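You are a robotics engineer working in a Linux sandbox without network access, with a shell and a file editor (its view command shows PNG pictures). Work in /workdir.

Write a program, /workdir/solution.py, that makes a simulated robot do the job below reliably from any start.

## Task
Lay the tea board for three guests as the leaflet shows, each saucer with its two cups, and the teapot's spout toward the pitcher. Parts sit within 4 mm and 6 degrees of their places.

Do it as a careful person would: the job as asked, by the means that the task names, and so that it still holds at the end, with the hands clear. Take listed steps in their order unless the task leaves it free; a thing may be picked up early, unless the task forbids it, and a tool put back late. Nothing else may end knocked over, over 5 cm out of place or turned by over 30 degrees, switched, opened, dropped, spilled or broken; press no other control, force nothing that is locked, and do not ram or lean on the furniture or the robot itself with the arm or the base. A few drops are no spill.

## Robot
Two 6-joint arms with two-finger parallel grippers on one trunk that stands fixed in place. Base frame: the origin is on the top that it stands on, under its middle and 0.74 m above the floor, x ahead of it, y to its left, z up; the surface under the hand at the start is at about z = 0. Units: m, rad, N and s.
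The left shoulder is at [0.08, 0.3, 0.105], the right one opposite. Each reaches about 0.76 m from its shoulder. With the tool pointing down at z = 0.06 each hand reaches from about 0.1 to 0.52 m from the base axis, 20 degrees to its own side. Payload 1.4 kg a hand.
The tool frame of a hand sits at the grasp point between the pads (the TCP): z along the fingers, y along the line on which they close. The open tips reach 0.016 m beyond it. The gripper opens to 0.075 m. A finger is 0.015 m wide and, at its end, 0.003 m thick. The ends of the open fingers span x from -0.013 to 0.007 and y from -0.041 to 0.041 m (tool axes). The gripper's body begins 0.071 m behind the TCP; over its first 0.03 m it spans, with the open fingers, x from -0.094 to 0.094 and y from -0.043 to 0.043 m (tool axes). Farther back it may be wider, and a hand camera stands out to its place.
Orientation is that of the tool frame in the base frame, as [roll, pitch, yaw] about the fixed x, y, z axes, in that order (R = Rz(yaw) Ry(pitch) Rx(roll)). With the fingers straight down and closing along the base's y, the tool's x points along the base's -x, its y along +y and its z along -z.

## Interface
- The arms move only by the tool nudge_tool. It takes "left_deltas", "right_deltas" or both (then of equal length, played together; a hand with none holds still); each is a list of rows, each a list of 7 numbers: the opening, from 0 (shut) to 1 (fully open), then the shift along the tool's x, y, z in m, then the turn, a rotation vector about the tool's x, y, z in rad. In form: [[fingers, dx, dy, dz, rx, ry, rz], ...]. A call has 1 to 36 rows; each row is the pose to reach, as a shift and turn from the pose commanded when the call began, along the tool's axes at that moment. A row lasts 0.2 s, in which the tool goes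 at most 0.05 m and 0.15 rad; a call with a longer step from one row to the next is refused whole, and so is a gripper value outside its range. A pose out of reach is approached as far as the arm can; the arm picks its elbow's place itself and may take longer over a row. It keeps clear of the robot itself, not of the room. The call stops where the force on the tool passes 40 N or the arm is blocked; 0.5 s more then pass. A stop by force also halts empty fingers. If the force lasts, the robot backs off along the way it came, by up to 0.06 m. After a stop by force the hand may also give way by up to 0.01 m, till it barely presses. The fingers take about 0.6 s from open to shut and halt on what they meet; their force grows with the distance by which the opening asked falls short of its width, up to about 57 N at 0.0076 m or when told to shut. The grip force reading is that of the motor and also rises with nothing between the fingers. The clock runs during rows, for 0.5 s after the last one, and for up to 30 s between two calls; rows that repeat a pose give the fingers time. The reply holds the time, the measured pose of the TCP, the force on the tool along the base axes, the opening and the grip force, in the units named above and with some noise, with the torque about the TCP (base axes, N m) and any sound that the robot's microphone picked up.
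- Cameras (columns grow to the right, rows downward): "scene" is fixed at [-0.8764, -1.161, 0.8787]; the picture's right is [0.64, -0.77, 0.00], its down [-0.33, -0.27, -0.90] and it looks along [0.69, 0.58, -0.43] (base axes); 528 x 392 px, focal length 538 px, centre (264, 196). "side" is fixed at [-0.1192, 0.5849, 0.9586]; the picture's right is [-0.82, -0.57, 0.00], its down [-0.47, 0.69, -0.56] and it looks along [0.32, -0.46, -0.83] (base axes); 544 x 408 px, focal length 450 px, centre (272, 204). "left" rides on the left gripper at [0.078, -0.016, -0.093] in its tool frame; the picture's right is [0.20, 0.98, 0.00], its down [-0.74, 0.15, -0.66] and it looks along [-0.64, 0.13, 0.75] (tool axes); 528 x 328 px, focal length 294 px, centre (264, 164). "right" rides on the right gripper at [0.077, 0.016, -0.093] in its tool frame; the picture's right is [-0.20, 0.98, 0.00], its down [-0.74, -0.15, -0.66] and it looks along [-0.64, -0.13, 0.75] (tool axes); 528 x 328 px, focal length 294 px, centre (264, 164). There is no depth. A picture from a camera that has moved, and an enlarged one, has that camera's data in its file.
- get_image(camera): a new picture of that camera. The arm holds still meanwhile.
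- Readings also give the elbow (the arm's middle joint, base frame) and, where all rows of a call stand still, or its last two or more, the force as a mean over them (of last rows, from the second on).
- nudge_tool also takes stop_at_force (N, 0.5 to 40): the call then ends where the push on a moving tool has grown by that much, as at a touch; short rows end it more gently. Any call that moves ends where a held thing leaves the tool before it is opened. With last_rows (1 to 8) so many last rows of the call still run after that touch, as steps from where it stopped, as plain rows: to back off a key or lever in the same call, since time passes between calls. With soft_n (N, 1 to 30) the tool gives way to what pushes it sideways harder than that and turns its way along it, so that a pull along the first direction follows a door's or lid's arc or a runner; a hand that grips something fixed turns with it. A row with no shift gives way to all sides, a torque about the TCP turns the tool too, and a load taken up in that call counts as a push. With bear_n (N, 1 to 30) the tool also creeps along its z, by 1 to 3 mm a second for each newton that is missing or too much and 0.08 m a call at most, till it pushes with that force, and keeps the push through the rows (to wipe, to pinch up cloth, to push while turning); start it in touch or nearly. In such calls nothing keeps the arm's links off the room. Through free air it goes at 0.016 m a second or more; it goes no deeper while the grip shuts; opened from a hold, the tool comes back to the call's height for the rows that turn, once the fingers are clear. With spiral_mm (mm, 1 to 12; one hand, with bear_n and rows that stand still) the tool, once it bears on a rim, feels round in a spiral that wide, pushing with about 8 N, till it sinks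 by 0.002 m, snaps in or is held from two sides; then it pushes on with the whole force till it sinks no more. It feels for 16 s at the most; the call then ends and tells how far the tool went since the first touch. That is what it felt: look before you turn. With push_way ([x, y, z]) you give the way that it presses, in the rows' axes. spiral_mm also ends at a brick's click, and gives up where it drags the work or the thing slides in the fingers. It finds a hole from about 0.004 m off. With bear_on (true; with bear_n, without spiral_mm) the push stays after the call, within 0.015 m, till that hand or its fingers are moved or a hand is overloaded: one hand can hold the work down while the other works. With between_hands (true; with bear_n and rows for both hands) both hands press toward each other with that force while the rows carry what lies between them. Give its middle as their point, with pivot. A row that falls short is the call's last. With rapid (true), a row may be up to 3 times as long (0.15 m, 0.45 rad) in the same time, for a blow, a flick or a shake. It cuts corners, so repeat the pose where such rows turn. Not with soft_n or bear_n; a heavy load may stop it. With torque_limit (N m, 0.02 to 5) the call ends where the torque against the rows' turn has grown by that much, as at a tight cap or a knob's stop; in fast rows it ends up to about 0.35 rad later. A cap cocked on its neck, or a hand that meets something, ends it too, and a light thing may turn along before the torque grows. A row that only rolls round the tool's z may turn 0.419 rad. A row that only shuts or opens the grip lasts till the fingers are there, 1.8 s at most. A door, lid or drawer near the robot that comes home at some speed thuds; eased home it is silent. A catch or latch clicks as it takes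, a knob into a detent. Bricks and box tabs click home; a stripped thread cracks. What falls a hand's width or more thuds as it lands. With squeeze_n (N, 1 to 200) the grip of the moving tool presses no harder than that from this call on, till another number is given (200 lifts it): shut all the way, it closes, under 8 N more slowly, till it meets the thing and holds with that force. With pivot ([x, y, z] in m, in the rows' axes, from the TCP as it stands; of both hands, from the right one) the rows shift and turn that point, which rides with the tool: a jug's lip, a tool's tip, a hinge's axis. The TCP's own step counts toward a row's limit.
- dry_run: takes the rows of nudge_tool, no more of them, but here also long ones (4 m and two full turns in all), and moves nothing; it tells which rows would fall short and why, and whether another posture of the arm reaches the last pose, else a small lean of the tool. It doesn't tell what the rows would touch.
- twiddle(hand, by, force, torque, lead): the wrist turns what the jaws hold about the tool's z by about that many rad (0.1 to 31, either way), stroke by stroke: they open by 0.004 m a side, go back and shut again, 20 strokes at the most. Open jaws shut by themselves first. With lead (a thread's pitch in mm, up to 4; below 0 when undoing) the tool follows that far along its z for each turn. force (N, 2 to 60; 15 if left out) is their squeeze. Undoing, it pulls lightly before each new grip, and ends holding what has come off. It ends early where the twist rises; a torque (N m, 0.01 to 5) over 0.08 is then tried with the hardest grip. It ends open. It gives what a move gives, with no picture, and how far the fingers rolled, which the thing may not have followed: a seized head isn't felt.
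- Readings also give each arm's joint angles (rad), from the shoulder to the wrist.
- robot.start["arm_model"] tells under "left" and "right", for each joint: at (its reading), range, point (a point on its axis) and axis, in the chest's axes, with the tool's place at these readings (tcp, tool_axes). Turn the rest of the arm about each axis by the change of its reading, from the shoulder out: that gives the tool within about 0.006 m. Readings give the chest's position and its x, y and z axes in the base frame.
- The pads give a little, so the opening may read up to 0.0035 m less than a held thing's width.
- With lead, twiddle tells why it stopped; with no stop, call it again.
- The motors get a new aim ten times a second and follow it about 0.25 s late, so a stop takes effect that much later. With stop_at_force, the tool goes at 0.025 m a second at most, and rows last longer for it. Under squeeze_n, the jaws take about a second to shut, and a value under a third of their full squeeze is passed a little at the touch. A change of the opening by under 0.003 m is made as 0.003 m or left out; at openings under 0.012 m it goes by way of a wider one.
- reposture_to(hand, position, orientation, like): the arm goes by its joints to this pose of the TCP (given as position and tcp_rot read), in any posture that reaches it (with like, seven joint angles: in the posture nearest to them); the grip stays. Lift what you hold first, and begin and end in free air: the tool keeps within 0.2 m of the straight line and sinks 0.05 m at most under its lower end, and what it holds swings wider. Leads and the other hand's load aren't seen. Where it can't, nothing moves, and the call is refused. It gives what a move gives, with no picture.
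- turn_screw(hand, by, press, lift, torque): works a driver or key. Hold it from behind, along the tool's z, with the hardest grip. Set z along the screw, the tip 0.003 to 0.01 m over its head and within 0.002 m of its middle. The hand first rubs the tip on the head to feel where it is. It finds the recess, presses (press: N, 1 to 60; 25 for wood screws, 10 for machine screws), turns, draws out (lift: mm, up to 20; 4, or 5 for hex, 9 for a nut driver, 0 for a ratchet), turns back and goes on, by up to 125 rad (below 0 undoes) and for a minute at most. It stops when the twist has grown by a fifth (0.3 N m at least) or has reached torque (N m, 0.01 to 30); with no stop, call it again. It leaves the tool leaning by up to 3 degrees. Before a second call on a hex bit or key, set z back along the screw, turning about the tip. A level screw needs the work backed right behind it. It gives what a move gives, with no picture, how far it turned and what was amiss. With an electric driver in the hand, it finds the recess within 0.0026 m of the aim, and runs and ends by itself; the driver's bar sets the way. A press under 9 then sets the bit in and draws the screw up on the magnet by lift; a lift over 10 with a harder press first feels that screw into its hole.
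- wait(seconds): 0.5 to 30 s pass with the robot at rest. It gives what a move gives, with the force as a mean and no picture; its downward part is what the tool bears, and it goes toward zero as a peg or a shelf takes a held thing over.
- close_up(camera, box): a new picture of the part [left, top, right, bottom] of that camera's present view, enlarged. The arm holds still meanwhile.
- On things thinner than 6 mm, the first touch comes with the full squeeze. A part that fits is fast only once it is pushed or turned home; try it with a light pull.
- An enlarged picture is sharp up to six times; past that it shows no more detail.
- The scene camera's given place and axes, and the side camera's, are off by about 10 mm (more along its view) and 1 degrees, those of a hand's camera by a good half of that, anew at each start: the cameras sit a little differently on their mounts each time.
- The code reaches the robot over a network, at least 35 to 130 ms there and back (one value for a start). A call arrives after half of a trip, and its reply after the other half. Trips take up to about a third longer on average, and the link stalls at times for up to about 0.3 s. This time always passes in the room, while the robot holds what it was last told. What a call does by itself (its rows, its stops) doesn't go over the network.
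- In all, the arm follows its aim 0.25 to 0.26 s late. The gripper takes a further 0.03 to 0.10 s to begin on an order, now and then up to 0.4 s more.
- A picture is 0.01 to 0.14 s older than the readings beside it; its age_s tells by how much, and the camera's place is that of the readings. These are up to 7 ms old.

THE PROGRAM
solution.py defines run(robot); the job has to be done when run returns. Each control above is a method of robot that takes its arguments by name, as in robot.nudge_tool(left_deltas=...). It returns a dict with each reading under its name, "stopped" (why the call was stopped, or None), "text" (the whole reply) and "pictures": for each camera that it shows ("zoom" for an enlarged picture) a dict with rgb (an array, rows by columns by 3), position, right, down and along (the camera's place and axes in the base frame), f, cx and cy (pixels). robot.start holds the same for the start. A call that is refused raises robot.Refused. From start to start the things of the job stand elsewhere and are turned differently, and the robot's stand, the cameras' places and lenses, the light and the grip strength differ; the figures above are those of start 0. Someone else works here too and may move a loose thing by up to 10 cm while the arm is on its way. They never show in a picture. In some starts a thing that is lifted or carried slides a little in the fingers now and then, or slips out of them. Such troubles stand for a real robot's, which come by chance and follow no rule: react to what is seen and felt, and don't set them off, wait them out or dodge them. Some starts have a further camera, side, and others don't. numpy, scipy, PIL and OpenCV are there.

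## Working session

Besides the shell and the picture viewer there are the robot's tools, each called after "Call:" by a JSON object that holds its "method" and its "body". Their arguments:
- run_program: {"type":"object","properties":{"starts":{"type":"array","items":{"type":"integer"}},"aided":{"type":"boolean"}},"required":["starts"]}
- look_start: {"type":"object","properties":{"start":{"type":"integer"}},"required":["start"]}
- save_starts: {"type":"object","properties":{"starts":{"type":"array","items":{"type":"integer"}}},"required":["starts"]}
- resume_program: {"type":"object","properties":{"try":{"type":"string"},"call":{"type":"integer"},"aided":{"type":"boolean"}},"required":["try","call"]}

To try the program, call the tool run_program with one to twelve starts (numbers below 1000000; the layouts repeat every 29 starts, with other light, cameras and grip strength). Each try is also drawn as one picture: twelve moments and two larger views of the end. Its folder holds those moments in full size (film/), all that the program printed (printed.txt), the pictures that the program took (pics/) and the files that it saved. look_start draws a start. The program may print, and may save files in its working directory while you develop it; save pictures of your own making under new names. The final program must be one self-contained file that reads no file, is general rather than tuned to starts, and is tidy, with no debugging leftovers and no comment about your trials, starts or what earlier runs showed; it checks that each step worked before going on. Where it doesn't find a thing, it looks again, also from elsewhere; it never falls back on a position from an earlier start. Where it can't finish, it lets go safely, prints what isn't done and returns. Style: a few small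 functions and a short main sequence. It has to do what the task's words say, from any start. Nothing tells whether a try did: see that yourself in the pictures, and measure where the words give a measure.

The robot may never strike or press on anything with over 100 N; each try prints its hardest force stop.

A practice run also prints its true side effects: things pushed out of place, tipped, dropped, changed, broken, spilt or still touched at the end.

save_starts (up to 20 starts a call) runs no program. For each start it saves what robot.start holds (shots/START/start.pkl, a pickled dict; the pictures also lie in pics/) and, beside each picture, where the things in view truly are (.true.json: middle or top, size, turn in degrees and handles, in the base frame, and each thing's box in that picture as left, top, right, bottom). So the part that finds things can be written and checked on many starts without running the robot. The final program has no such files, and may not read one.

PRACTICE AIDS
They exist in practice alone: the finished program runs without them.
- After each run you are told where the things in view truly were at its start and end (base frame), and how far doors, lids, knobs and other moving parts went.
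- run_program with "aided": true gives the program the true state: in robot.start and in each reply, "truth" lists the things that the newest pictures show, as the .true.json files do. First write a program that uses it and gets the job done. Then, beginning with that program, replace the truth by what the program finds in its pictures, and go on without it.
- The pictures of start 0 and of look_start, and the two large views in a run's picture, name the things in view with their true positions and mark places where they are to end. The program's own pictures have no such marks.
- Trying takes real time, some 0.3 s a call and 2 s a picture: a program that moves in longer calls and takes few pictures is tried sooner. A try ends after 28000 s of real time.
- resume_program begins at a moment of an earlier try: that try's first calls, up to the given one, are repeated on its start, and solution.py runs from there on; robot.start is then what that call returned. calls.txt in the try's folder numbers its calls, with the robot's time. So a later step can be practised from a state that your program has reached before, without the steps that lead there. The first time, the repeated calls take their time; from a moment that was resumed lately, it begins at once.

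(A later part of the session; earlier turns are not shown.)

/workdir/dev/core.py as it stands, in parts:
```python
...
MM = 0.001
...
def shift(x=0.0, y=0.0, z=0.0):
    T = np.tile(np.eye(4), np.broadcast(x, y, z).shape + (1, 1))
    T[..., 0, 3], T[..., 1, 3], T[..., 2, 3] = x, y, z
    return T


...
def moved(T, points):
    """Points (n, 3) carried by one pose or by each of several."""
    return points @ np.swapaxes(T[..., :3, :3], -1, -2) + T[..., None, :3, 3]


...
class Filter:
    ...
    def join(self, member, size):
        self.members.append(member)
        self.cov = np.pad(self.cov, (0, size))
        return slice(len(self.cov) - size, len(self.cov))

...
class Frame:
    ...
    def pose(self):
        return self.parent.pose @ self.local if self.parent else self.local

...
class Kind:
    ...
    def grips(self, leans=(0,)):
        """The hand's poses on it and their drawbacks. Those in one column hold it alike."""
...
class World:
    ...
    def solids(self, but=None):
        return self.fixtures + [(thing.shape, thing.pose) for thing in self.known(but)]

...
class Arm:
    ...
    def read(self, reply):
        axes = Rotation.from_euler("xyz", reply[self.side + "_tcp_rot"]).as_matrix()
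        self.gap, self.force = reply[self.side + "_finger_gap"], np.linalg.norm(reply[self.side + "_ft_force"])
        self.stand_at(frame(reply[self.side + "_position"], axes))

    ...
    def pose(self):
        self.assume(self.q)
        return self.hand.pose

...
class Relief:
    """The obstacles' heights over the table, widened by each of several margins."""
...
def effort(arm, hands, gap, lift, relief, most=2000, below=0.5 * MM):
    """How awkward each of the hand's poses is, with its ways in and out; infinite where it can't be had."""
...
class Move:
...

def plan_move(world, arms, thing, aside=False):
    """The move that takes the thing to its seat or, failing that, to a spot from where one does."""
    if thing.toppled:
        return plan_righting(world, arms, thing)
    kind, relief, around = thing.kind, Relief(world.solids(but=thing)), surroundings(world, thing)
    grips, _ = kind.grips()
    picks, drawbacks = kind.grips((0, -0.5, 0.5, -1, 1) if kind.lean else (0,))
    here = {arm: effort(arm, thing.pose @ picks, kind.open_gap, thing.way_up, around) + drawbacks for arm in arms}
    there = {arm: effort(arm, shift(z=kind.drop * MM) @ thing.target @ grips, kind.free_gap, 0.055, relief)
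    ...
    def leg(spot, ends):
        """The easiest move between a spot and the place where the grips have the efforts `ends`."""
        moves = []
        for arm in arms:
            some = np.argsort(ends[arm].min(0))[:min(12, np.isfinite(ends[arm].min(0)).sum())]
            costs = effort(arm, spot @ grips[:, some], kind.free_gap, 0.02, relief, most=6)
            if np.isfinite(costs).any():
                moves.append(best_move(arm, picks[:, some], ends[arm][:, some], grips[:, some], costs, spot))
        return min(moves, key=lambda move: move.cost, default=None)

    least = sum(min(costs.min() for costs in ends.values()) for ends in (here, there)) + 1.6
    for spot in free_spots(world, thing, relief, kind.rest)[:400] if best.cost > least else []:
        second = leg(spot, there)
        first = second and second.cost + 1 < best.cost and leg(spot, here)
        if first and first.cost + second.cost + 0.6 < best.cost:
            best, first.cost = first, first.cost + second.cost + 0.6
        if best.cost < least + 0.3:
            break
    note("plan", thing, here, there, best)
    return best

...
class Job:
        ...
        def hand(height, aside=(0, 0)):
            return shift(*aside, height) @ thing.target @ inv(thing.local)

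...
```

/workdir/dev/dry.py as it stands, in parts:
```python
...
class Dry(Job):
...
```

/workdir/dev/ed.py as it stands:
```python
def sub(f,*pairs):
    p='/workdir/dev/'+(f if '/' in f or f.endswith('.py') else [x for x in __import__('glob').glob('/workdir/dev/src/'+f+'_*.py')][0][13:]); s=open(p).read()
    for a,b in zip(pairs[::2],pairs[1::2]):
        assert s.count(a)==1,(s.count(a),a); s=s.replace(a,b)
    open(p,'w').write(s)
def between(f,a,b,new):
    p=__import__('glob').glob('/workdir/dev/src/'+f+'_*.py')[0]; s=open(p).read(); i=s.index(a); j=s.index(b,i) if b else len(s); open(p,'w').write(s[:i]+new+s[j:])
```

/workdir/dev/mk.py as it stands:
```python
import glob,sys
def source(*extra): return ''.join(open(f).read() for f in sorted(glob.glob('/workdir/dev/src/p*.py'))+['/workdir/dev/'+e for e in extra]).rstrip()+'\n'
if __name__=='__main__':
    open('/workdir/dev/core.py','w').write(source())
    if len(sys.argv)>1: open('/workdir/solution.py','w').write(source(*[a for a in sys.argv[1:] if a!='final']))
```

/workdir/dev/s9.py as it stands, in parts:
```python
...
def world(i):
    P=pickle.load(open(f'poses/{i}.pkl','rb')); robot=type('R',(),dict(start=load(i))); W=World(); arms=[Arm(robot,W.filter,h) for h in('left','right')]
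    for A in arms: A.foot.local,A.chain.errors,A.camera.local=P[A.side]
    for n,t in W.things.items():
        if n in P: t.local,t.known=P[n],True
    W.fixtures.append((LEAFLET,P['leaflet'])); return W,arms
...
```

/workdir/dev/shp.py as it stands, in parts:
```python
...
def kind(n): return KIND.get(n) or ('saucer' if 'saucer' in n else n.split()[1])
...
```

```bash
cd /workdir/dev; export OMP_NUM_THREADS=1 OPENBLAS_NUM_THREADS=1; python mk.py; (timeout 200 python dry2.py 45 2>&1 | cut -c1-900) & (timeout 400 python dry.py 28 2>&1 | cut -c1-1200); wait; cat hooks.py
```

```text
45 [ -3.1 105.5  45. ] blue tasting cup 30 s (btc)scoop>l6.3/55,-35 (btc)brush>l2.4/-45,45 R-btc>l7.3/13,13 R-btc>l1.5/33,-30 scoop>l2.8/-10,-10 scoop>l2.7/-10,-10 scoop>l2.7/-10,-10 scoop>l2.7/-10,-10 scoop>l2.7/-10,-10 scoop>l2.7/-10,-10 scoop>l2.7/-10,-10 scoop>l2.7/-10,-10 scoop>l2.7/-10,-10 scoop>l2.7/-10,-10 scoop>l2.7/-10,-10 scoop>l2.7/-10,-10 scoop>l2.7/-10,-10 scoop>l2.7/-10,-10 scoop>l2.7/-10,-10 scoop>l2.7/-10,-10 scoop>l2.7/-10,-10 scoop>l2.7/-10,-10 scoop>l2.7/-10,-10 scoop>l2.7/-10,-10 scoop>l2.7/-10,-10 scoop>l2.7/-10,-10 scoop>l2.7/-10,-10 scoop>l2.7/-10,-10 scoop>l2.7/-10,-10 scoop>l2.7/-10,-10 scoop>l2.7/-10,-10 scoop>l2.7/-10,-10 FAILED
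28 53 s 21 pan:l1.1/-15,-15 grate:r1.3/30,30 teapot>r2.9/-5,-5 teapot:r1.7/40,40 infuser:r1.2/40,40 lid:r1.2/40,40 pitcher:r0.8/20,20 strainer:r1.0/30,30 block:l1.7/45,45 scoop:l1.9/-30,60 brush>r3.4/25,25 brush:l2.3/-35,55 gs:l1.0/-10,-10 ws:l0.9/10,10 bs:r1.5/15,15 gac:l0.9/5,5 wac:l0.8/15,15 bac:l0.8/15,15 gtc:l0.9/15,15 wtc:l0.8/10,10 btc:l0.9/25,25 | views [3, 3]


# ---------------------------------------------------------------- development hooks
import os, pickle, resource, time, traceback
START = int(os.getcwd().rpartition("start")[2]) if "start" in os.getcwd() else 0; INJECT = 1000 <= START < 2000; LIMIT = 2000 if INJECT else 1500
np.set_printoptions(precision=1, suppress=True, linewidth=200)
cv2.setNumThreads(1)
DEV = dict(calls=0, t=0.0, log=None, tracks=[], votes={})


def say(*a):
    if DEV["log"] is None: DEV["log"] = open("log.txt", "w")
    if DEV["tracks"]: print("      see", *DEV["tracks"], file=DEV["log"]); DEV["tracks"].clear()
    if a != ("",): print(f"[{DEV['calls']} {DEV['t']:.0f}s]", *a, flush=True, file=DEV["log"])


def mmdeg(T): return step_of(T) / spread(MM, DEG)
def short(n): return "".join(w[0] for w in n.split()) if " " in n else n
def tilt_of(G): return round(np.arctan2(-G[2, 0], -G[2, 2]) / DEG)


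def note(tag, *a):
    if tag == "track":
        t, seen, counts, options, k, start = a; m, turn, shifts, _ = options[k]
        fmt = lambda m: "/".join(f"{x * 100:.0f}" if c else "-" for x, c in zip(m, counts))
        was = start[1][t.filter.members.index(t)]["local"]
        extra = f"<{'T' if not np.allclose(turn, np.eye(4)) else 'W'}{shifts}:{fmt(options[0][0])}{mmdeg(inv(was) @ t.local)}>" if shifts else ""
        DEV["tracks"].append(f"{'' if seen else '!'}{short(t.name)}:{'/'.join(f'{c:.0f}' for c in counts)}={fmt(m)}{extra}")
    elif tag == "cameras": say("CAMERAS", *[(c.name, mmdeg(inv(c.nominal) @ c.local)) for c in a[0]])
    elif tag == "drag": say("DRAG", a[0].name, a[1][0], a[1][1][-1][:2, 3] * 1e3 if a[1][1] else "")
    elif tag == "righting":
        t, m = a; ang = lambda v: round(np.arccos(np.clip(v, -1, 1)) / DEG)
        say("RIGHT", t.name, ang(t.up[2]), t.middle * 1e3, *(["none"] if m.cost == np.inf else [f"{m.cost:.1f}", m.arm.side, f"w{m.kind.width:.0f}", ang(-(t.pose @ m.pick)[2, 2]), ">", ang(-(m.spot @ m.grip)[2, 2]), "up", ang((m.spot @ inv(t.kind.rest))[2, 2]), m.spot[:2, 3] * 1e3]))
    elif tag == "fallen" and a[1] > 0.5: DEV["tracks"].append(f"{'f' if a[0].fallen else 'S'}{np.arccos(a[0].up[2].clip(-1, 1)) / DEG:.0f}:{a[1]:.2f}*{a[2]}")
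    elif tag == "inspected":
        say("INSPECT", *[f"{short(t.name)}:{DEV['votes'].get(t)}" for t in a[1]]); DEV["votes"] = {}
        for t, s in a[1].items():
            if s < 0: say("LOST", t.name)
    elif tag == "vote": DEV["votes"][a[0]] = DEV["votes"].get(a[0], "") + ("." if a[1] is None else "+" if a[2] else "x" if a[1] else "!")
    elif tag == "play":
        arm, steps, options, r = a
        if r["stopped"] or "spiral_mm" in options or "reach" in r["text"]: say("STOP", r["stopped"], "|", [l for l in r["text"].split("\n") if not l.startswith(("left_", "right_", "time", "chest"))][:1])
    elif tag == "plan":
        t, here, there, m = a
        if m.cost == np.inf: return say("PLAN none", t.name, [min(c.min() for c in e.values()) for e in (here, there)], t.pose[:3, 3] * 1e3)
        say("PLAN", t.name, f"{m.cost:.1f}", m.arm.side, "tilt", tilt_of(t.pose @ m.pick), tilt_of((t.target if m.spot is None else m.spot) @ m.grip), "at", t.pose[:3, 3] * 1e3, "" if m.spot is None else ("spot", m.spot[:2, 3] * 1e3))
    elif tag == "route":
        level = max(len(list(a[2](*leg))) for leg in zip(a[1], a[1][1:]))
        if level > 1: say("route tight", level, len(a[1]))
    elif tag == "grasp":
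        arm, t, m = a; say("grasp", arm.miss(t.pose @ m, PINCH) / spread(MM, DEG))
    elif tag in ("lower", "down"):
        arm, t, h = a; say("blocked" if tag == "down" and not t.fits(1.2, t.kind.drop * MM) else tag, arm.miss(h, t.local) / spread(MM, DEG), "F", np.array(DEV["last"][arm.side + "_ft_force"]), f"gap {arm.gap * 1e3:.1f}")
    elif tag == "circle": say("   circle", f"{a[1] * 1e3:.1f}", a[2][:3] * 1e3, a[3] / spread(MM, DEG), "F", np.array(DEV["last"][a[0].side + "_ft_force"]))
    elif tag == "placed":
        arm, t = a; say("PLACED" if t.is_seated() else "PUT" if t.parent else "ASIDE", t.name, mmdeg(inv(t.target) @ t.pose) if t.parent else "")
    elif tag == "trouble": say("TROUBLE", a[0])
    elif tag == "find" and DEV["calls"] > 70: say("find", a[1].name, f"{a[2]:.2f}", a[3], a[4], a[5][:3, 3] * 1e3)


class Recorder:
    def __init__(self, robot):
        self.robot, self.start, self.Refused = robot, robot.start, robot.Refused
        self.file = open("rec.pkl", "wb"); self.dump("start", {}, robot.start)
    def dump(self, name, kw, r):
        light = dict(r, pictures={c: {k: v for k, v in p.items() if k != "rgb"} for c, p in r.get("pictures", {}).items()})
        pickle.dump((name, kw, light), self.file); self.file.flush()
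    def __getattr__(self, name):
        def call(**kw):
            if DEV["tracks"]: say("")
            r = getattr(self.robot, name)(**kw); DEV["calls"] += 1; DEV["t"] = r.get("time", DEV["t"])
            if name == "nudge_tool": DEV["last"] = r
            DEV["truth"] = r.get("truth", [])
            self.dump(name, kw, r)
            if DEV["t"] > LIMIT: raise TimeoutError("dev limit")
            return r
        return call


def event(*a):
    if "events" not in DEV: DEV["events"] = open("events.pkl", "wb")
    pickle.dump((DEV["calls"], *a), DEV["events"]); DEV["events"].flush()


def logged(cls, name, describe):
    plain = getattr(cls, name)
    def call(self, *a, **k):
        if not DEV.get("inside"): event(name, *describe(self, *a, **k))
        DEV["inside"] = DEV.get("inside", 0) + 1
        try: return plain(self, *a, **k)
        finally: DEV["inside"] -= 1
    setattr(cls, name, call)


def dump_look(job, arm, first):
    if "looks" not in DEV: DEV["looks"] = open("looks.pkl", "wb")
    for a in job.arms: a.assume(a.q)
    pickle.dump(dict(call=first, last=DEV["calls"], side=arm.side, gap=arm.gap, hand=arm.pose, load=arm.load and arm.load.name, poses={t.name: t.pose for t in job.world.known()},
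                     cameras={c.name: c.pose for c in (arm.camera, *job.cameras)}, links={a.side: (a.foot.pose @ a.chain.links, a.hand.pose, a.gap) for a in job.arms}, leaflet=job.world.fixtures[-1][1]), DEV["looks"]); DEV["looks"].flush()


plain_look = Job.look
def dumped_look(job, arm, *a, **k):
    first = DEV["calls"] + 1
    try: return plain_look(job, arm, *a, **k)
    finally: dump_look(job, arm, first)
Job.look = dumped_look
logged(Job, "look", lambda job, arm, *w, **k: (arm.side, [t.name for t in w], k, [t.name for t in job.parts if t.placed]))
logged(Job, "search", lambda job, t: (t.name,))
logged(Job, "inspect", lambda job: ())
logged(Thing, "hold", lambda t, hand, level, grip: (t.name, t.filter.members.index(hand), level, grip))
logged(Thing, "release", lambda t, support: (t.name, bool(support)))
logged(Thing, "lose", lambda t: (t.name, t.local))
plain_views = Job.views_of
def dumped_views(job, *a):
    for view in plain_views(job, *a):
        first = DEV["calls"]
        try: yield view
        finally: dump_look(job, view.stances[0][0], first)
Job.views_of = dumped_views
plain_run = run
def run(robot):
    t0 = time.time()
    try: plain_run(Recorder(robot))
    except Exception: say(traceback.format_exc()); print("CRASH", traceback.format_exc()[-200:])
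    say("END real", round(time.time() - t0), "cpu", round(time.process_time()), "rss", resource.getrusage(0).ru_maxrss // 1024)


def dump_state(job):
    F = job.world.filter; index = {id(m): k for k, m in enumerate(F.members)}
    keep = ("local", "errors", "q", "links", "known", "placed", "held", "fallen", "seen_at", "table_hue")
    return dict(cov=F.cov.copy(), cameras=[c.name for c in job.cameras], leaflet=job.world.fixtures[3][1], arms=[(a.reading, a.gap, a.opening) for a in job.arms], busy=job.busy and job.busy.side,
                members=[dict({k: v for k, v in vars(m).items() if k in keep}, parent=index.get(id(m.parent))) for m in F.members])


NAME = {'drip pan':'pan','bamboo grate':'grate','clay teapot':'teapot','teapot infuser':'infuser','clay lid':'lid','sharing pitcher':'pitcher','copper strainer':'strainer','tool block':'block','bamboo scoop':'scoop','pot brush':'brush'}
def truth_of(thing): return next(((t["centre"], t["tilt"]) for t in DEV.get("truth", []) if NAME.get(t["name"], t["name"].replace("oblong ", "")) == thing.name), None)
plain_search = Job.search
def dumped_search(job, thing):
    if "searches" not in DEV: DEV["searches"] = open("searches.pkl", "wb")
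    say("SEARCH", thing.name); pickle.dump(dict(call=DEV["calls"], name=thing.name, state=dump_state(job)), DEV["searches"]); DEV["searches"].flush()
    try: return plain_search(job, thing)
    finally: say("FOUND" if thing.known else "NOT FOUND", thing.name, thing.middle * 1e3, round(np.arccos(thing.up[2].clip(-1, 1)) / DEG), "seat" if thing.parent else "fallen" if thing.fallen else "table", "truth", truth_of(thing))
Job.search = dumped_search

if INJECT:
    RNG = np.random.default_rng(START)
    pools = (["infuser", "pitcher"], ["block", "scoop", "teapot", "lid", "strainer", "brush"], ["green aroma cup", "white aroma cup"], ["green tasting cup", "white tasting cup", "white saucer"])
    DROPS = {str(RNG.choice(p)) for p in pools} | {str(RNG.choice(pools[1]))}
    plain_put, plain_hold = Job.put, Job.take
    def put(job, arm):
        thing, W = arm.load, job.world
        if thing.name not in DROPS: return plain_put(job, arm)
        DROPS.remove(thing.name); relief = Relief(W.solids(but=thing)); over = RNG.random() < 0.4; spots = free_spots(W, thing, relief, np.eye(4)); want = RNG.uniform(40, 90) * DEG
        spots = spots[np.abs(spots[:, 1, 3] - job.board.pose[1, 3]) < 0.42]
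        for k in range(1200):
            at = thing.target[:3, 3] + [*RNG.uniform(-.07, .07, 2), 0] if over and k < 600 else spots[RNG.integers(len(spots)), :3, 3]
            pose = flat(*at[:2], 0, RNG.uniform(0, 2 * np.pi)) @ spin(X_AXIS, want * (1 - k % 600 / 900)) @ spin(Z_AXIS, RNG.uniform(0, 2 * np.pi)) @ thing.kind.rest; skin = moved(pose, thing.shape.skin)
            hand = shift(z=0.04 + (relief.widened[relief.cells(skin)][:, 3] - skin[:, 2]).max()) @ pose @ inv(thing.local)
            if hand[2, 2] > -0.3: continue
            q = arm.joints(hand)
            if leeway(q) > 0.15 and arm.sign * q[0] > -0.8 and relief.room(arm.cloud(q, arm.body(FULL_GAP)), 0.02, arm) > 0.014: break
        else: return plain_put(job, arm)
        job.travel(arm, q); arm.assume(arm.q); say("INJECT drop", thing.name, "over" if over else "", thing.middle * 1e3); thing.lose(); arm.load = None; arm.grip(FULL_GAP)
        raise Failed("injected drop")
    Job.put = put
    plain_thing_hold = Thing.hold
    def hold(thing, *a):
        plain_thing_hold(thing, *a)
        if RNG.random() < 0.25 and not thing.fallen:
            off = np.array([RNG.uniform(-4, 4), 0, RNG.uniform(-5, 2), 0, RNG.uniform(-10, 10), 0]); say("INJECT slide", thing.name, off)
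            thing.local = PINCH @ pose_of(off * spread(MM, DEG)) @ inv(PINCH) @ thing.local; thing.filter.reset(thing.span, thing.play())
    Thing.hold = hold
```

```bash
cd /workdir/dev; export OMP_NUM_THREADS=1 OPENBLAS_NUM_THREADS=1; cat > dbg45.py <<'E'
import sys; sys.argv=['x','45']
import dry, core
from core import *
old=dry.Dry.note; cnt=[0]
def note(s,tag,*a):
    if tag=='plan' and a[0].name=='scoop':
        t,here,there,m=a; cnt[0]+=1
        if cnt[0] in(2,3,4):
            print('pose',t.pose[:3,3]*1e3,t.fallen,t.up*100, m.cost, m.spot is not None and m.spot[:3,3]*1e3)
            for A in here:
                h=here[A].min(0).reshape(4,-1); th=there[A].min(0).reshape(4,-1)
                for k in range(4):
                    print(A.side,k,'here ',' '.join('  - ' if not np.isfinite(c) else f'{c:4.1f}' for c in h[k]))
                    print(A.side,k,'there',' '.join('  - ' if not np.isfinite(c) else f'{c:4.1f}' for c in th[k]))
        if cnt[0]==4: sys.exit()
    old(s,tag,*a)
dry.Dry.note=note
exec(open('dry2.py').read())
E
python dbg45.py | cut -c1-150
```

```text
pose [464.  311.8   6. ] False [ -0.  -0. 100.] 2.783973757914608 [128.2  81.4   6. ]
left 0 here    -    -    -    -   4.3  4.1  3.7  1.2  1.1  1.1  1.1  1.1  1.1  1.1  1.1  1.1  1.2  1.2  1.3  1.3   -    -    -    -    -    -   1.2  1
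left 0 there   -    -    -    -    -    -    -    -    -    -    -    -    -    -    -    -    -    -    -    -    -    -    -    -   0.4  0.5   -    
left 1 here    -    -    -    -   4.3  2.0  1.4  1.3  1.3  1.2  1.2  1.2  1.2  1.3  1.3  1.3  1.4  1.4  1.5  1.5   -    -    -    -    -    -    -   3
left 1 there   -    -    -    -    -    -    -    -    -    -    -    -    -    -    -    -    -    -    -    -    -    -    -    -   0.4  0.5  0.5   
left 2 here    -    -    -   5.0  4.7  4.2  1.6  1.3  1.2  1.2  1.2  1.2  1.2  1.2  1.2  1.2  1.3  1.3  1.4  1.4   -    -    -    -    -    -   1.3  1
left 2 there   -    -    -    -    -    -    -    -    -    -    -    -    -    -    -    -    -    -    -    -    -    -    -    -   0.4  3.7   -    
left 3 here    -    -    -   4.7  4.4  1.7  1.5  1.4  1.4  1.4  1.4  1.4  1.4  1.4  1.4  1.4  1.5  1.5  3.9  1.6   -    -    -    -    -    -    -    
left 3 there   -    -    -    -    -    -    -    -    -    -    -    -    -    -    -    -    -    -    -    -    -    -    -    -   0.4  0.5  0.5  0
right 0 here    -    -    -    -    -    -    -    -    -    -    -    -    -    -    -    -    -    -    -    -    -    -    -    -    -    -    -   
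right 0 there   -    -    -    -    -    -    -    -    -    -    -    -    -    -    -    -    -    -    -    -    -    -    -    -    -    -    -   
right 1 here    -    -    -    -    -    -    -    -    -    -    -    -    -    -    -    -    -    -    -    -    -    -    -    -    -    -    -   
right 1 there   -    -    -    -    -    -    -    -    -    -    -    -    -    -    -    -    -    -    -    -    -    -    -    -    -    -   1.2  
right 2 here    -    -    -    -    -    -    -    -    -    -    -    -    -    -    -    -    -    -    -    -    -    -    -    -    -    -    -   
right 2 there   -    -    -    -    -    -    -    -    -    -    -    -    -    -    -    -    -    -    -    -    -    -    -    -    -    -    -   
right 3 here    -    -    -    -    -    -    -    -    -    -    -    -    -    -    -    -    -    -    -    -    -    -    -    -    -    -    -   
right 3 there   -    -    -    -    -    -    -    -    -    -    -    -    -    -    -    -    -    -    -    -    -    -    -    -    -    -    -   
pose [128.2  81.4   6. ] False [  0.   0. 100.] 2.737323216608022 [128.2  81.4   6. ]
left 0 here    -    -    -   1.9  1.8  1.8  1.7  1.6  1.6  1.5  1.4  1.4  1.3  1.3  1.2  1.2  1.2  1.3  1.4  2.2   -    -    -    -    -    -   1.2  1
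left 0 there   -    -    -    -    -    -    -    -    -    -    -    -    -    -    -    -    -    -    -    -    -    -    -    -   0.4  0.5   -    
left 1 here    -    -   2.1  2.0  2.0  1.9  1.8  1.7  1.7  1.6  1.6  1.5  1.4  1.4  1.3  1.3  1.4  1.5  2.7  5.7   -    -    -    -    -    -    -   3
left 1 there   -    -    -    -    -    -    -    -    -    -    -    -    -    -    -    -    -    -    -    -    -    -    -    -   0.4  0.5  0.5   
left 2 here    -    -    -   2.1  2.0  1.9  1.8  1.7  1.7  1.6  1.6  1.5  1.5  1.4  1.4  1.3  1.3  1.3  1.4  1.7   -    -    -    -    -    -   1.3  1
left 2 there   -    -    -    -    -    -    -    -    -    -    -    -    -    -    -    -    -    -    -    -    -    -    -    -   0.4  3.7   -    
left 3 here    -    -   2.2  2.1  2.0  2.0  1.9  1.8  1.8  1.7  1.6  1.6  1.5  1.4  1.4  1.5  1.5  1.8  5.3   -    -    -    -    -    -    -    -    
left 3 there   -    -    -    -    -    -    -    -    -    -    -    -    -    -    -    -    -    -    -    -    -    -    -    -   0.4  0.5  0.5  0
right 0 here    -    -    -    -    -    -    -    -    -    -    -    -    -    -    -    -    -    -    -    -    -    -    -    -    -    -    -   
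right 0 there   -    -    -    -    -    -    -    -    -    -    -    -    -    -    -    -    -    -    -    -    -    -    -    -    -    -    -   
right 1 here    -    -    -    -    -    -    -    -    -    -    -    -    -    -    -    -    -    -    -    -    -    -    -    -    -    -    -   
right 1 there   -    -    -    -    -    -    -    -    -    -    -    -    -    -    -    -    -    -    -    -    -    -    -    -    -    -   1.2  
right 2 here    -    -    -    -    -    -    -    -    -    -    -    -    -    -    -    -    -    -    -    -    -    -    -    -    -    -    -   
right 2 there   -    -    -    -    -    -    -    -    -    -    -    -    -    -    -    -    -    -    -    -    -    -    -    -    -    -    -   
right 3 here    -    -    -    -    -    -    -    -    -    -    -    -    -    -    -    -    -    -    -    -    -    -    -    -    -    -    -   
right 3 there   -    -    -    -    -    -    -    -    -    -    -    -    -    -    -    -    -    -    -    -    -    -    -    -    -    -    -   
pose [128.2  81.4   6. ] False [  0.   0. 100.] 2.737323216608022 [128.2  81.4   6. ]
left 0 here    -    -    -   1.9  1.8  1.8  1.7  1.6  1.6  1.5  1.4  1.4  1.3  1.3  1.2  1.2  1.2  1.3  1.4  2.2   -    -    -    -    -    -   1.2  1
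left 0 there   -    -    -    -    -    -    -    -    -    -    -    -    -    -    -    -    -    -    -    -    -    -    -    -   0.4  0.5   -    
left 1 here    -    -   2.1  2.0  2.0  1.9  1.8  1.7  1.7  1.6  1.6  1.5  1.4  1.4  1.3  1.3  1.4  1.5  2.7  5.7   -    -    -    -    -    -    -   3
left 1 there   -    -    -    -    -    -    -    -    -    -    -    -    -    -    -    -    -    -    -    -    -    -    -    -   0.4  0.5  0.5   
left 2 here    -    -    -   2.1  2.0  1.9  1.8  1.7  1.7  1.6  1.6  1.5  1.5  1.4  1.4  1.3  1.3  1.3  1.4  1.7   -    -    -    -    -    -   1.3  1
left 2 there   -    -    -    -    -    -    -    -    -    -    -    -    -    -    -    -    -    -    -    -    -    -    -    -   0.4  3.7   -    
left 3 here    -    -   2.2  2.1  2.0  2.0  1.9  1.8  1.8  1.7  1.6  1.6  1.5  1.4  1.4  1.5  1.5  1.8  5.3   -    -    -    -    -    -    -    -    
left 3 there   -    -    -    -    -    -    -    -    -    -    -    -    -    -    -    -    -    -    -    -    -    -    -    -   0.4  0.5  0.5  0
right 0 here    -    -    -    -    -    -    -    -    -    -    -    -    -    -    -    -    -    -    -    -    -    -    -    -    -    -    -   
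right 0 there   -    -    -    -    -    -    -    -    -    -    -    -    -    -    -    -    -    -    -    -    -    -    -    -    -    -    -   
right 1 here    -    -    -    -    -    -    -    -    -    -    -    -    -    -    -    -    -    -    -    -    -    -    -    -    -    -    -   
right 1 there   -    -    -    -    -    -    -    -    -    -    -    -    -    -    -    -    -    -    -    -    -    -    -    -    -    -   1.2  
right 2 here    -    -    -    -    -    -    -    -    -    -    -    -    -    -    -    -    -    -    -    -    -    -    -    -    -    -    -   
right 2 there   -    -    -    -    -    -    -    -    -    -    -    -    -    -    -    -    -    -    -    -    -    -    -    -    -    -    -   
right 3 here    -    -    -    -    -    -    -    -    -    -    -    -    -    -    -    -    -    -    -    -    -    -    -    -    -    -    -   
right 3 there   -    -    -    -    -    -    -    -    -    -    -    -    -    -    -    -    -    -    -    -    -    -    -    -    -    -    -   
```

```bash
cd /workdir/dev; export OMP_NUM_THREADS=1 OPENBLAS_NUM_THREADS=1; python - <<'E'
from ed import *
sub('p8','''def plan_move(world, arms, thing, aside=False):''','''def snugness(arm, thing, grips):
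    """How much more awkward than the best each grip is, by the room that the resting thing leaves the open hand."""
    rest, body = thing.kind.rest, arm.body(thing.kind.open_gap)
    room = Relief([(thing.shape, shift(z=2 * MM) @ rest)]).room(moved(rest @ grips, body), 0.5 * MM)
    costs = 2.5 * MM / np.maximum(room, 1e-9)
    return np.where(room, costs - costs.min(), np.inf)


def plan_move(world, arms, thing, aside=False):''')
sub('p8','''    least = sum(min(costs.min() for costs in ends.values()) for ends in (here, there)) + 1.6
''','''    later = {arm: there[arm] + snugness(arm, thing, grips[0]) for arm in arms}
    least = sum(min(costs.min() for costs in ends.values()) for ends in (here, later)) + 1.6
''')
sub('p8','second = leg(spot, there)','second = leg(spot, later)')
E
python mk.py; (timeout 200 python dry2.py 45 2>&1 | cut -c1-500; timeout 380 python dry.py 0 1 2 3 4 5 6 2>&1 | cut -c1-400) & (timeout 570 python dry.py 28 7 8 9 10 11 12 13 14 2>&1 | cut -c1-400); wait
```

```text
45 [ -3.1 105.5  45. ] blue tasting cup 31 s (btc)scoop>l8.7/55,-35 (btc)brush>l2.4/-45,45 R-btc>l7.3/13,13 R-btc>l1.5/33,-30 scoop>l5.1/-10,-10 scoop>l5.1/-10,-10 scoop>l5.1/-10,-10 scoop>l5.1/-10,-10 scoop>l5.1/-10,-10 scoop>l5.1/-10,-10 scoop>l5.1/-10,-10 scoop>l5.1/-10,-10 scoop>l5.1/-10,-10 scoop>l5.1/-10,-10 scoop>l5.1/-10,-10 scoop>l5.1/-10,-10 scoop>l5.1/-10,-10 scoop>l5.1/-10,-10 scoop>l5.1/-10,-10 scoop>l5.1/-10,-10 scoop>l5.1/-10,-10 scoop>l5.1/-10,-10 scoop>l5.1/-10,-10 scoop>l5.1/-1
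0 67 s 23 pitcher>r2.9/40,40 block>r2.8/35,35 scoop>r3.7/30,30 brush>r4.2/15,15 brush:r2.4/-20,70 | views [3, 3]
1 52 s 21 scoop>r3.4/-20,-20 ws>r3.0/0,0 | views [3, 4]
2 53 s 20 brush>r3.8/35,35 brush:l2.3/-35,55 | views [4, 3]
3 68 s 23 grate>r2.4/20,20 block>l3.8/-15,-15 scoop>l3.2/5,5 brush>l3.0/0,0 ws:l4.3/5,5 | views [4, 4]
4 64 s 22 pitcher>l2.4/45,45 block>r2.3/0,0 scoop>l3.5/-10,-10 brush:l3.0/-15,75 | views [3, 3]
5 71 s 21 block>r2.6/5,5 brush>l3.5/30,30 brush:l2.3/-25,65 DRAG ws l [-85.  31.] wtc:l2.5/-30,-30 | views [4, 3]
28 61 s 21 teapot>r3.1/-5,-5 brush>l3.5/-30,-30 | views [3, 3]
7 56 s 21 DRAG strainer r [-46. -39.] scoop>l3.6/40,40 brush>r3.5/10,10 | views [3, 4]
8 64 s 21 brush:r2.3/-25,65 gs>l2.3/5,5 ws:l2.9/10,10 bs>l2.3/5,5 | views [5, 4]
9 49 s 20 scoop:l2.6/-25,65 brush>l3.4/20,20 brush:l2.3/-25,65 | views [4, 3]
10 61 s 22 scoop>l3.5/-20,-20 scoop:l2.2/-25,65 brush>l3.5/-10,-10 gs>l4.0/50,50 | views [3, 3]
11 60 s 19 ?pitcher grate:l2.3/45,45 scoop>r4.2/20,20 | views [4, 4]
12 57 s 20 scoop:r2.4/-10,80 ws>l2.8/0,0 | views [5, 4]
13 54 s 21 block>r2.3/15,15 brush>l3.5/25,25 brush:l2.3/-25,65 gtc:l3.2/-20,-20 | views [3, 4]
14 56 s 20 scoop>r4.0/45,45 | views [2, 4]
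```

```bash
cd /workdir/dev; export OMP_NUM_THREADS=1 OPENBLAS_NUM_THREADS=1; cat > dbg45.py <<'E'
import sys; sys.argv=['x','45']
import dry, core
from core import *
old=dry.Dry.note; cnt=[0]
def note(s,tag,*a):
    if tag=='plan' and a[0].name=='scoop':
        t,here,there,m=a; cnt[0]+=1
        if cnt[0] in(3,):
            print('pose',t.pose[:3,3]*1e3,t.fallen,t.up*100, m.cost, m.spot is not None and m.spot[:3,3]*1e3)
            A=s.arms[0]; sn=snugness(A,t,t.kind.grips()[0][0]); free=effort(A,t.pose@t.kind.grips()[0],t.kind.free_gap,.02,Relief(s.world.solids(but=t)))
            for k in np.flatnonzero(np.isfinite(there[A].min(0))): print(k//48,k%48//24,k%24*5-45,'here',[round(x,1) for x in here[A][:,k]],'there',round(there[A][0,k],1),'snug',round(sn[k],1),'free',round(free[0,k],1))
            sys.exit()
    old(s,tag,*a)
dry.Dry.note=note
exec(open('dry2.py').read())
E
python dbg45.py | sed 's/np.float64//g' | cut -c1-150
```

```text
pose [128.2  81.4   6. ] False [  0.   0. 100.] 5.070656549941355 [128.2  81.4   6. ]
0 1 -45 here [(inf), (inf), (inf), (inf), (inf)] there 0.4 snug inf free inf
0 1 -40 here [(inf), (inf), (inf), (inf), (inf)] there 0.5 snug inf free inf
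1 1 -45 here [(inf), (inf), (inf), (inf), (inf)] there 0.4 snug inf free inf
1 1 -40 here [(inf), (inf), (inf), (inf), (inf)] there 0.5 snug inf free inf
1 1 -35 here [(inf), (inf), (inf), (inf), (inf)] there 0.5 snug 2.3 free 0.4
2 1 -45 here [(inf), (inf), (inf), (inf), (inf)] there 0.4 snug inf free inf
2 1 -40 here [(inf), (inf), (inf), (inf), (inf)] there 3.7 snug inf free inf
3 1 -45 here [(inf), (inf), (inf), (inf), (inf)] there 0.4 snug inf free inf
3 1 -40 here [(inf), (inf), (inf), (inf), (inf)] there 0.5 snug inf free inf
3 1 -35 here [(inf), (inf), (inf), (inf), (inf)] there 0.5 snug 2.3 free 0.7
3 1 -30 here [(inf), (inf), (inf), (inf), (inf)] there 0.6 snug 2.3 free 0.3
```

```bash
cd /workdir/dev; export OMP_NUM_THREADS=1 OPENBLAS_NUM_THREADS=1; python - <<'E'
from ed import *
sub('p8','''    room = Relief([(thing.shape, shift(z=2 * MM) @ rest)]).room(moved(rest @ grips, body), 0.5 * MM)
    costs = 2.5 * MM / np.maximum(room, 1e-9)
    return np.where(room, costs - costs.min(), np.inf)
''','''    room = Relief([(thing.shape, shift(z=2 * MM) @ rest)]).room(moved(rest @ grips, body), 0.5 * MM)
    costs = 2.5 * MM / np.maximum(room, 1 * MM)
    return np.where(room > 1 * MM, costs - costs.min(), np.inf)
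''')
E
python mk.py; (timeout 200 python dry2.py 45 2>&1 | cut -c1-500; timeout 500 python dry.py 15 16 17 18 19 20 21  2>&1 | cut -c1-400) & (timeout 570 python dry.py 22 23 24 25 26 27 0 7 10 2>&1 | cut -c1-400); wait
```

```text
45 [ -3.1 105.5  45. ] blue tasting cup 2 s !no hand can take the scoop FAILED
15 68 s 23 block>r3.3/0,0 scoop>l4.1/-15,-15 scoop:l2.2/-30,60 brush>l3.4/-20,-20 brush:l2.3/-25,65 bs>r3.3/25,25 | views [3, 3]
16 68 s 22 block>r3.5/-25,-25 brush>r3.8/5,5 ws>l1.9/0,0 | views [3, 4]
17 73 s 19 pitcher:r3.0/70,70 scoop:r2.5/-25,65 | views [5, 3]
18 85 s 23 grate>r2.8/15,15 pitcher>r2.9/45,45 block:r2.6/60,60 brush:r2.4/40,-50 ws>l2.4/5,5 bs>l2.6/-10,-10 | views [3, 3]
19 78 s 21 teapot>r3.0/-45,-45 brush>r3.6/30,30 brush:l2.4/-35,55 ws:l2.2/-5,-5 | views [3, 3]
20 73 s 21 block:l4.0/5,5 scoop:l2.4/-30,60 brush>l3.4/25,25 brush:l2.3/-25,65 ws:l2.9/20,20 bs>l3.2/-25,-25 | views [4, 3]
22 55 s 20 scoop>r3.6/-15,-15 scoop:r2.5/-25,65 brush:r2.3/-25,65 | views [3, 4]
23 61 s 20 scoop:l2.7/-20,70 brush>l4.0/20,20 | views [3, 3]
24 76 s 20 scoop:l2.4/-30,60 brush>l3.3/10,10 | views [3, 4]
25 62 s 21 scoop>l3.2/30,30 gs:l2.2/10,10 ws>l2.2/10,10 | views [4, 3]
26 60 s 21 block>r2.2/-10,-10 brush>l3.1/25,25 bs:l2.4/0,0 | views [4, 3]
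27 66 s 21 block>r2.5/10,10 bs>l2.2/10,10 | views [3, 4]
0 80 s 23 pitcher>r2.9/40,40 block>r2.8/35,35 scoop>r3.7/30,30 brush>r4.2/15,15 brush:r2.4/-20,70 | views [3, 3]
7 67 s 21 DRAG strainer r [-46. -39.] scoop>l3.6/40,40 brush>r3.5/10,10 | views [3, 4]
```

```bash
cd /workdir/dev; export OMP_NUM_THREADS=1 OPENBLAS_NUM_THREADS=1; cp -r src src_ctx10; python mk.py hooks.py; python -c "import ast;ast.parse(open('/workdir/solution.py').read())"; python -m pyflakes /workdir/solution.py 2>&1 | head; df -h /workdir | tail -1; free -m
```

```text
python3.13: No module named pyflakes
/dev/vda        252G  4.1G   78G   6% /
               total        used        free      shared  buff/cache   available
Mem:            3984         364        3384          13         476        3620
Swap:              0           0           0
```

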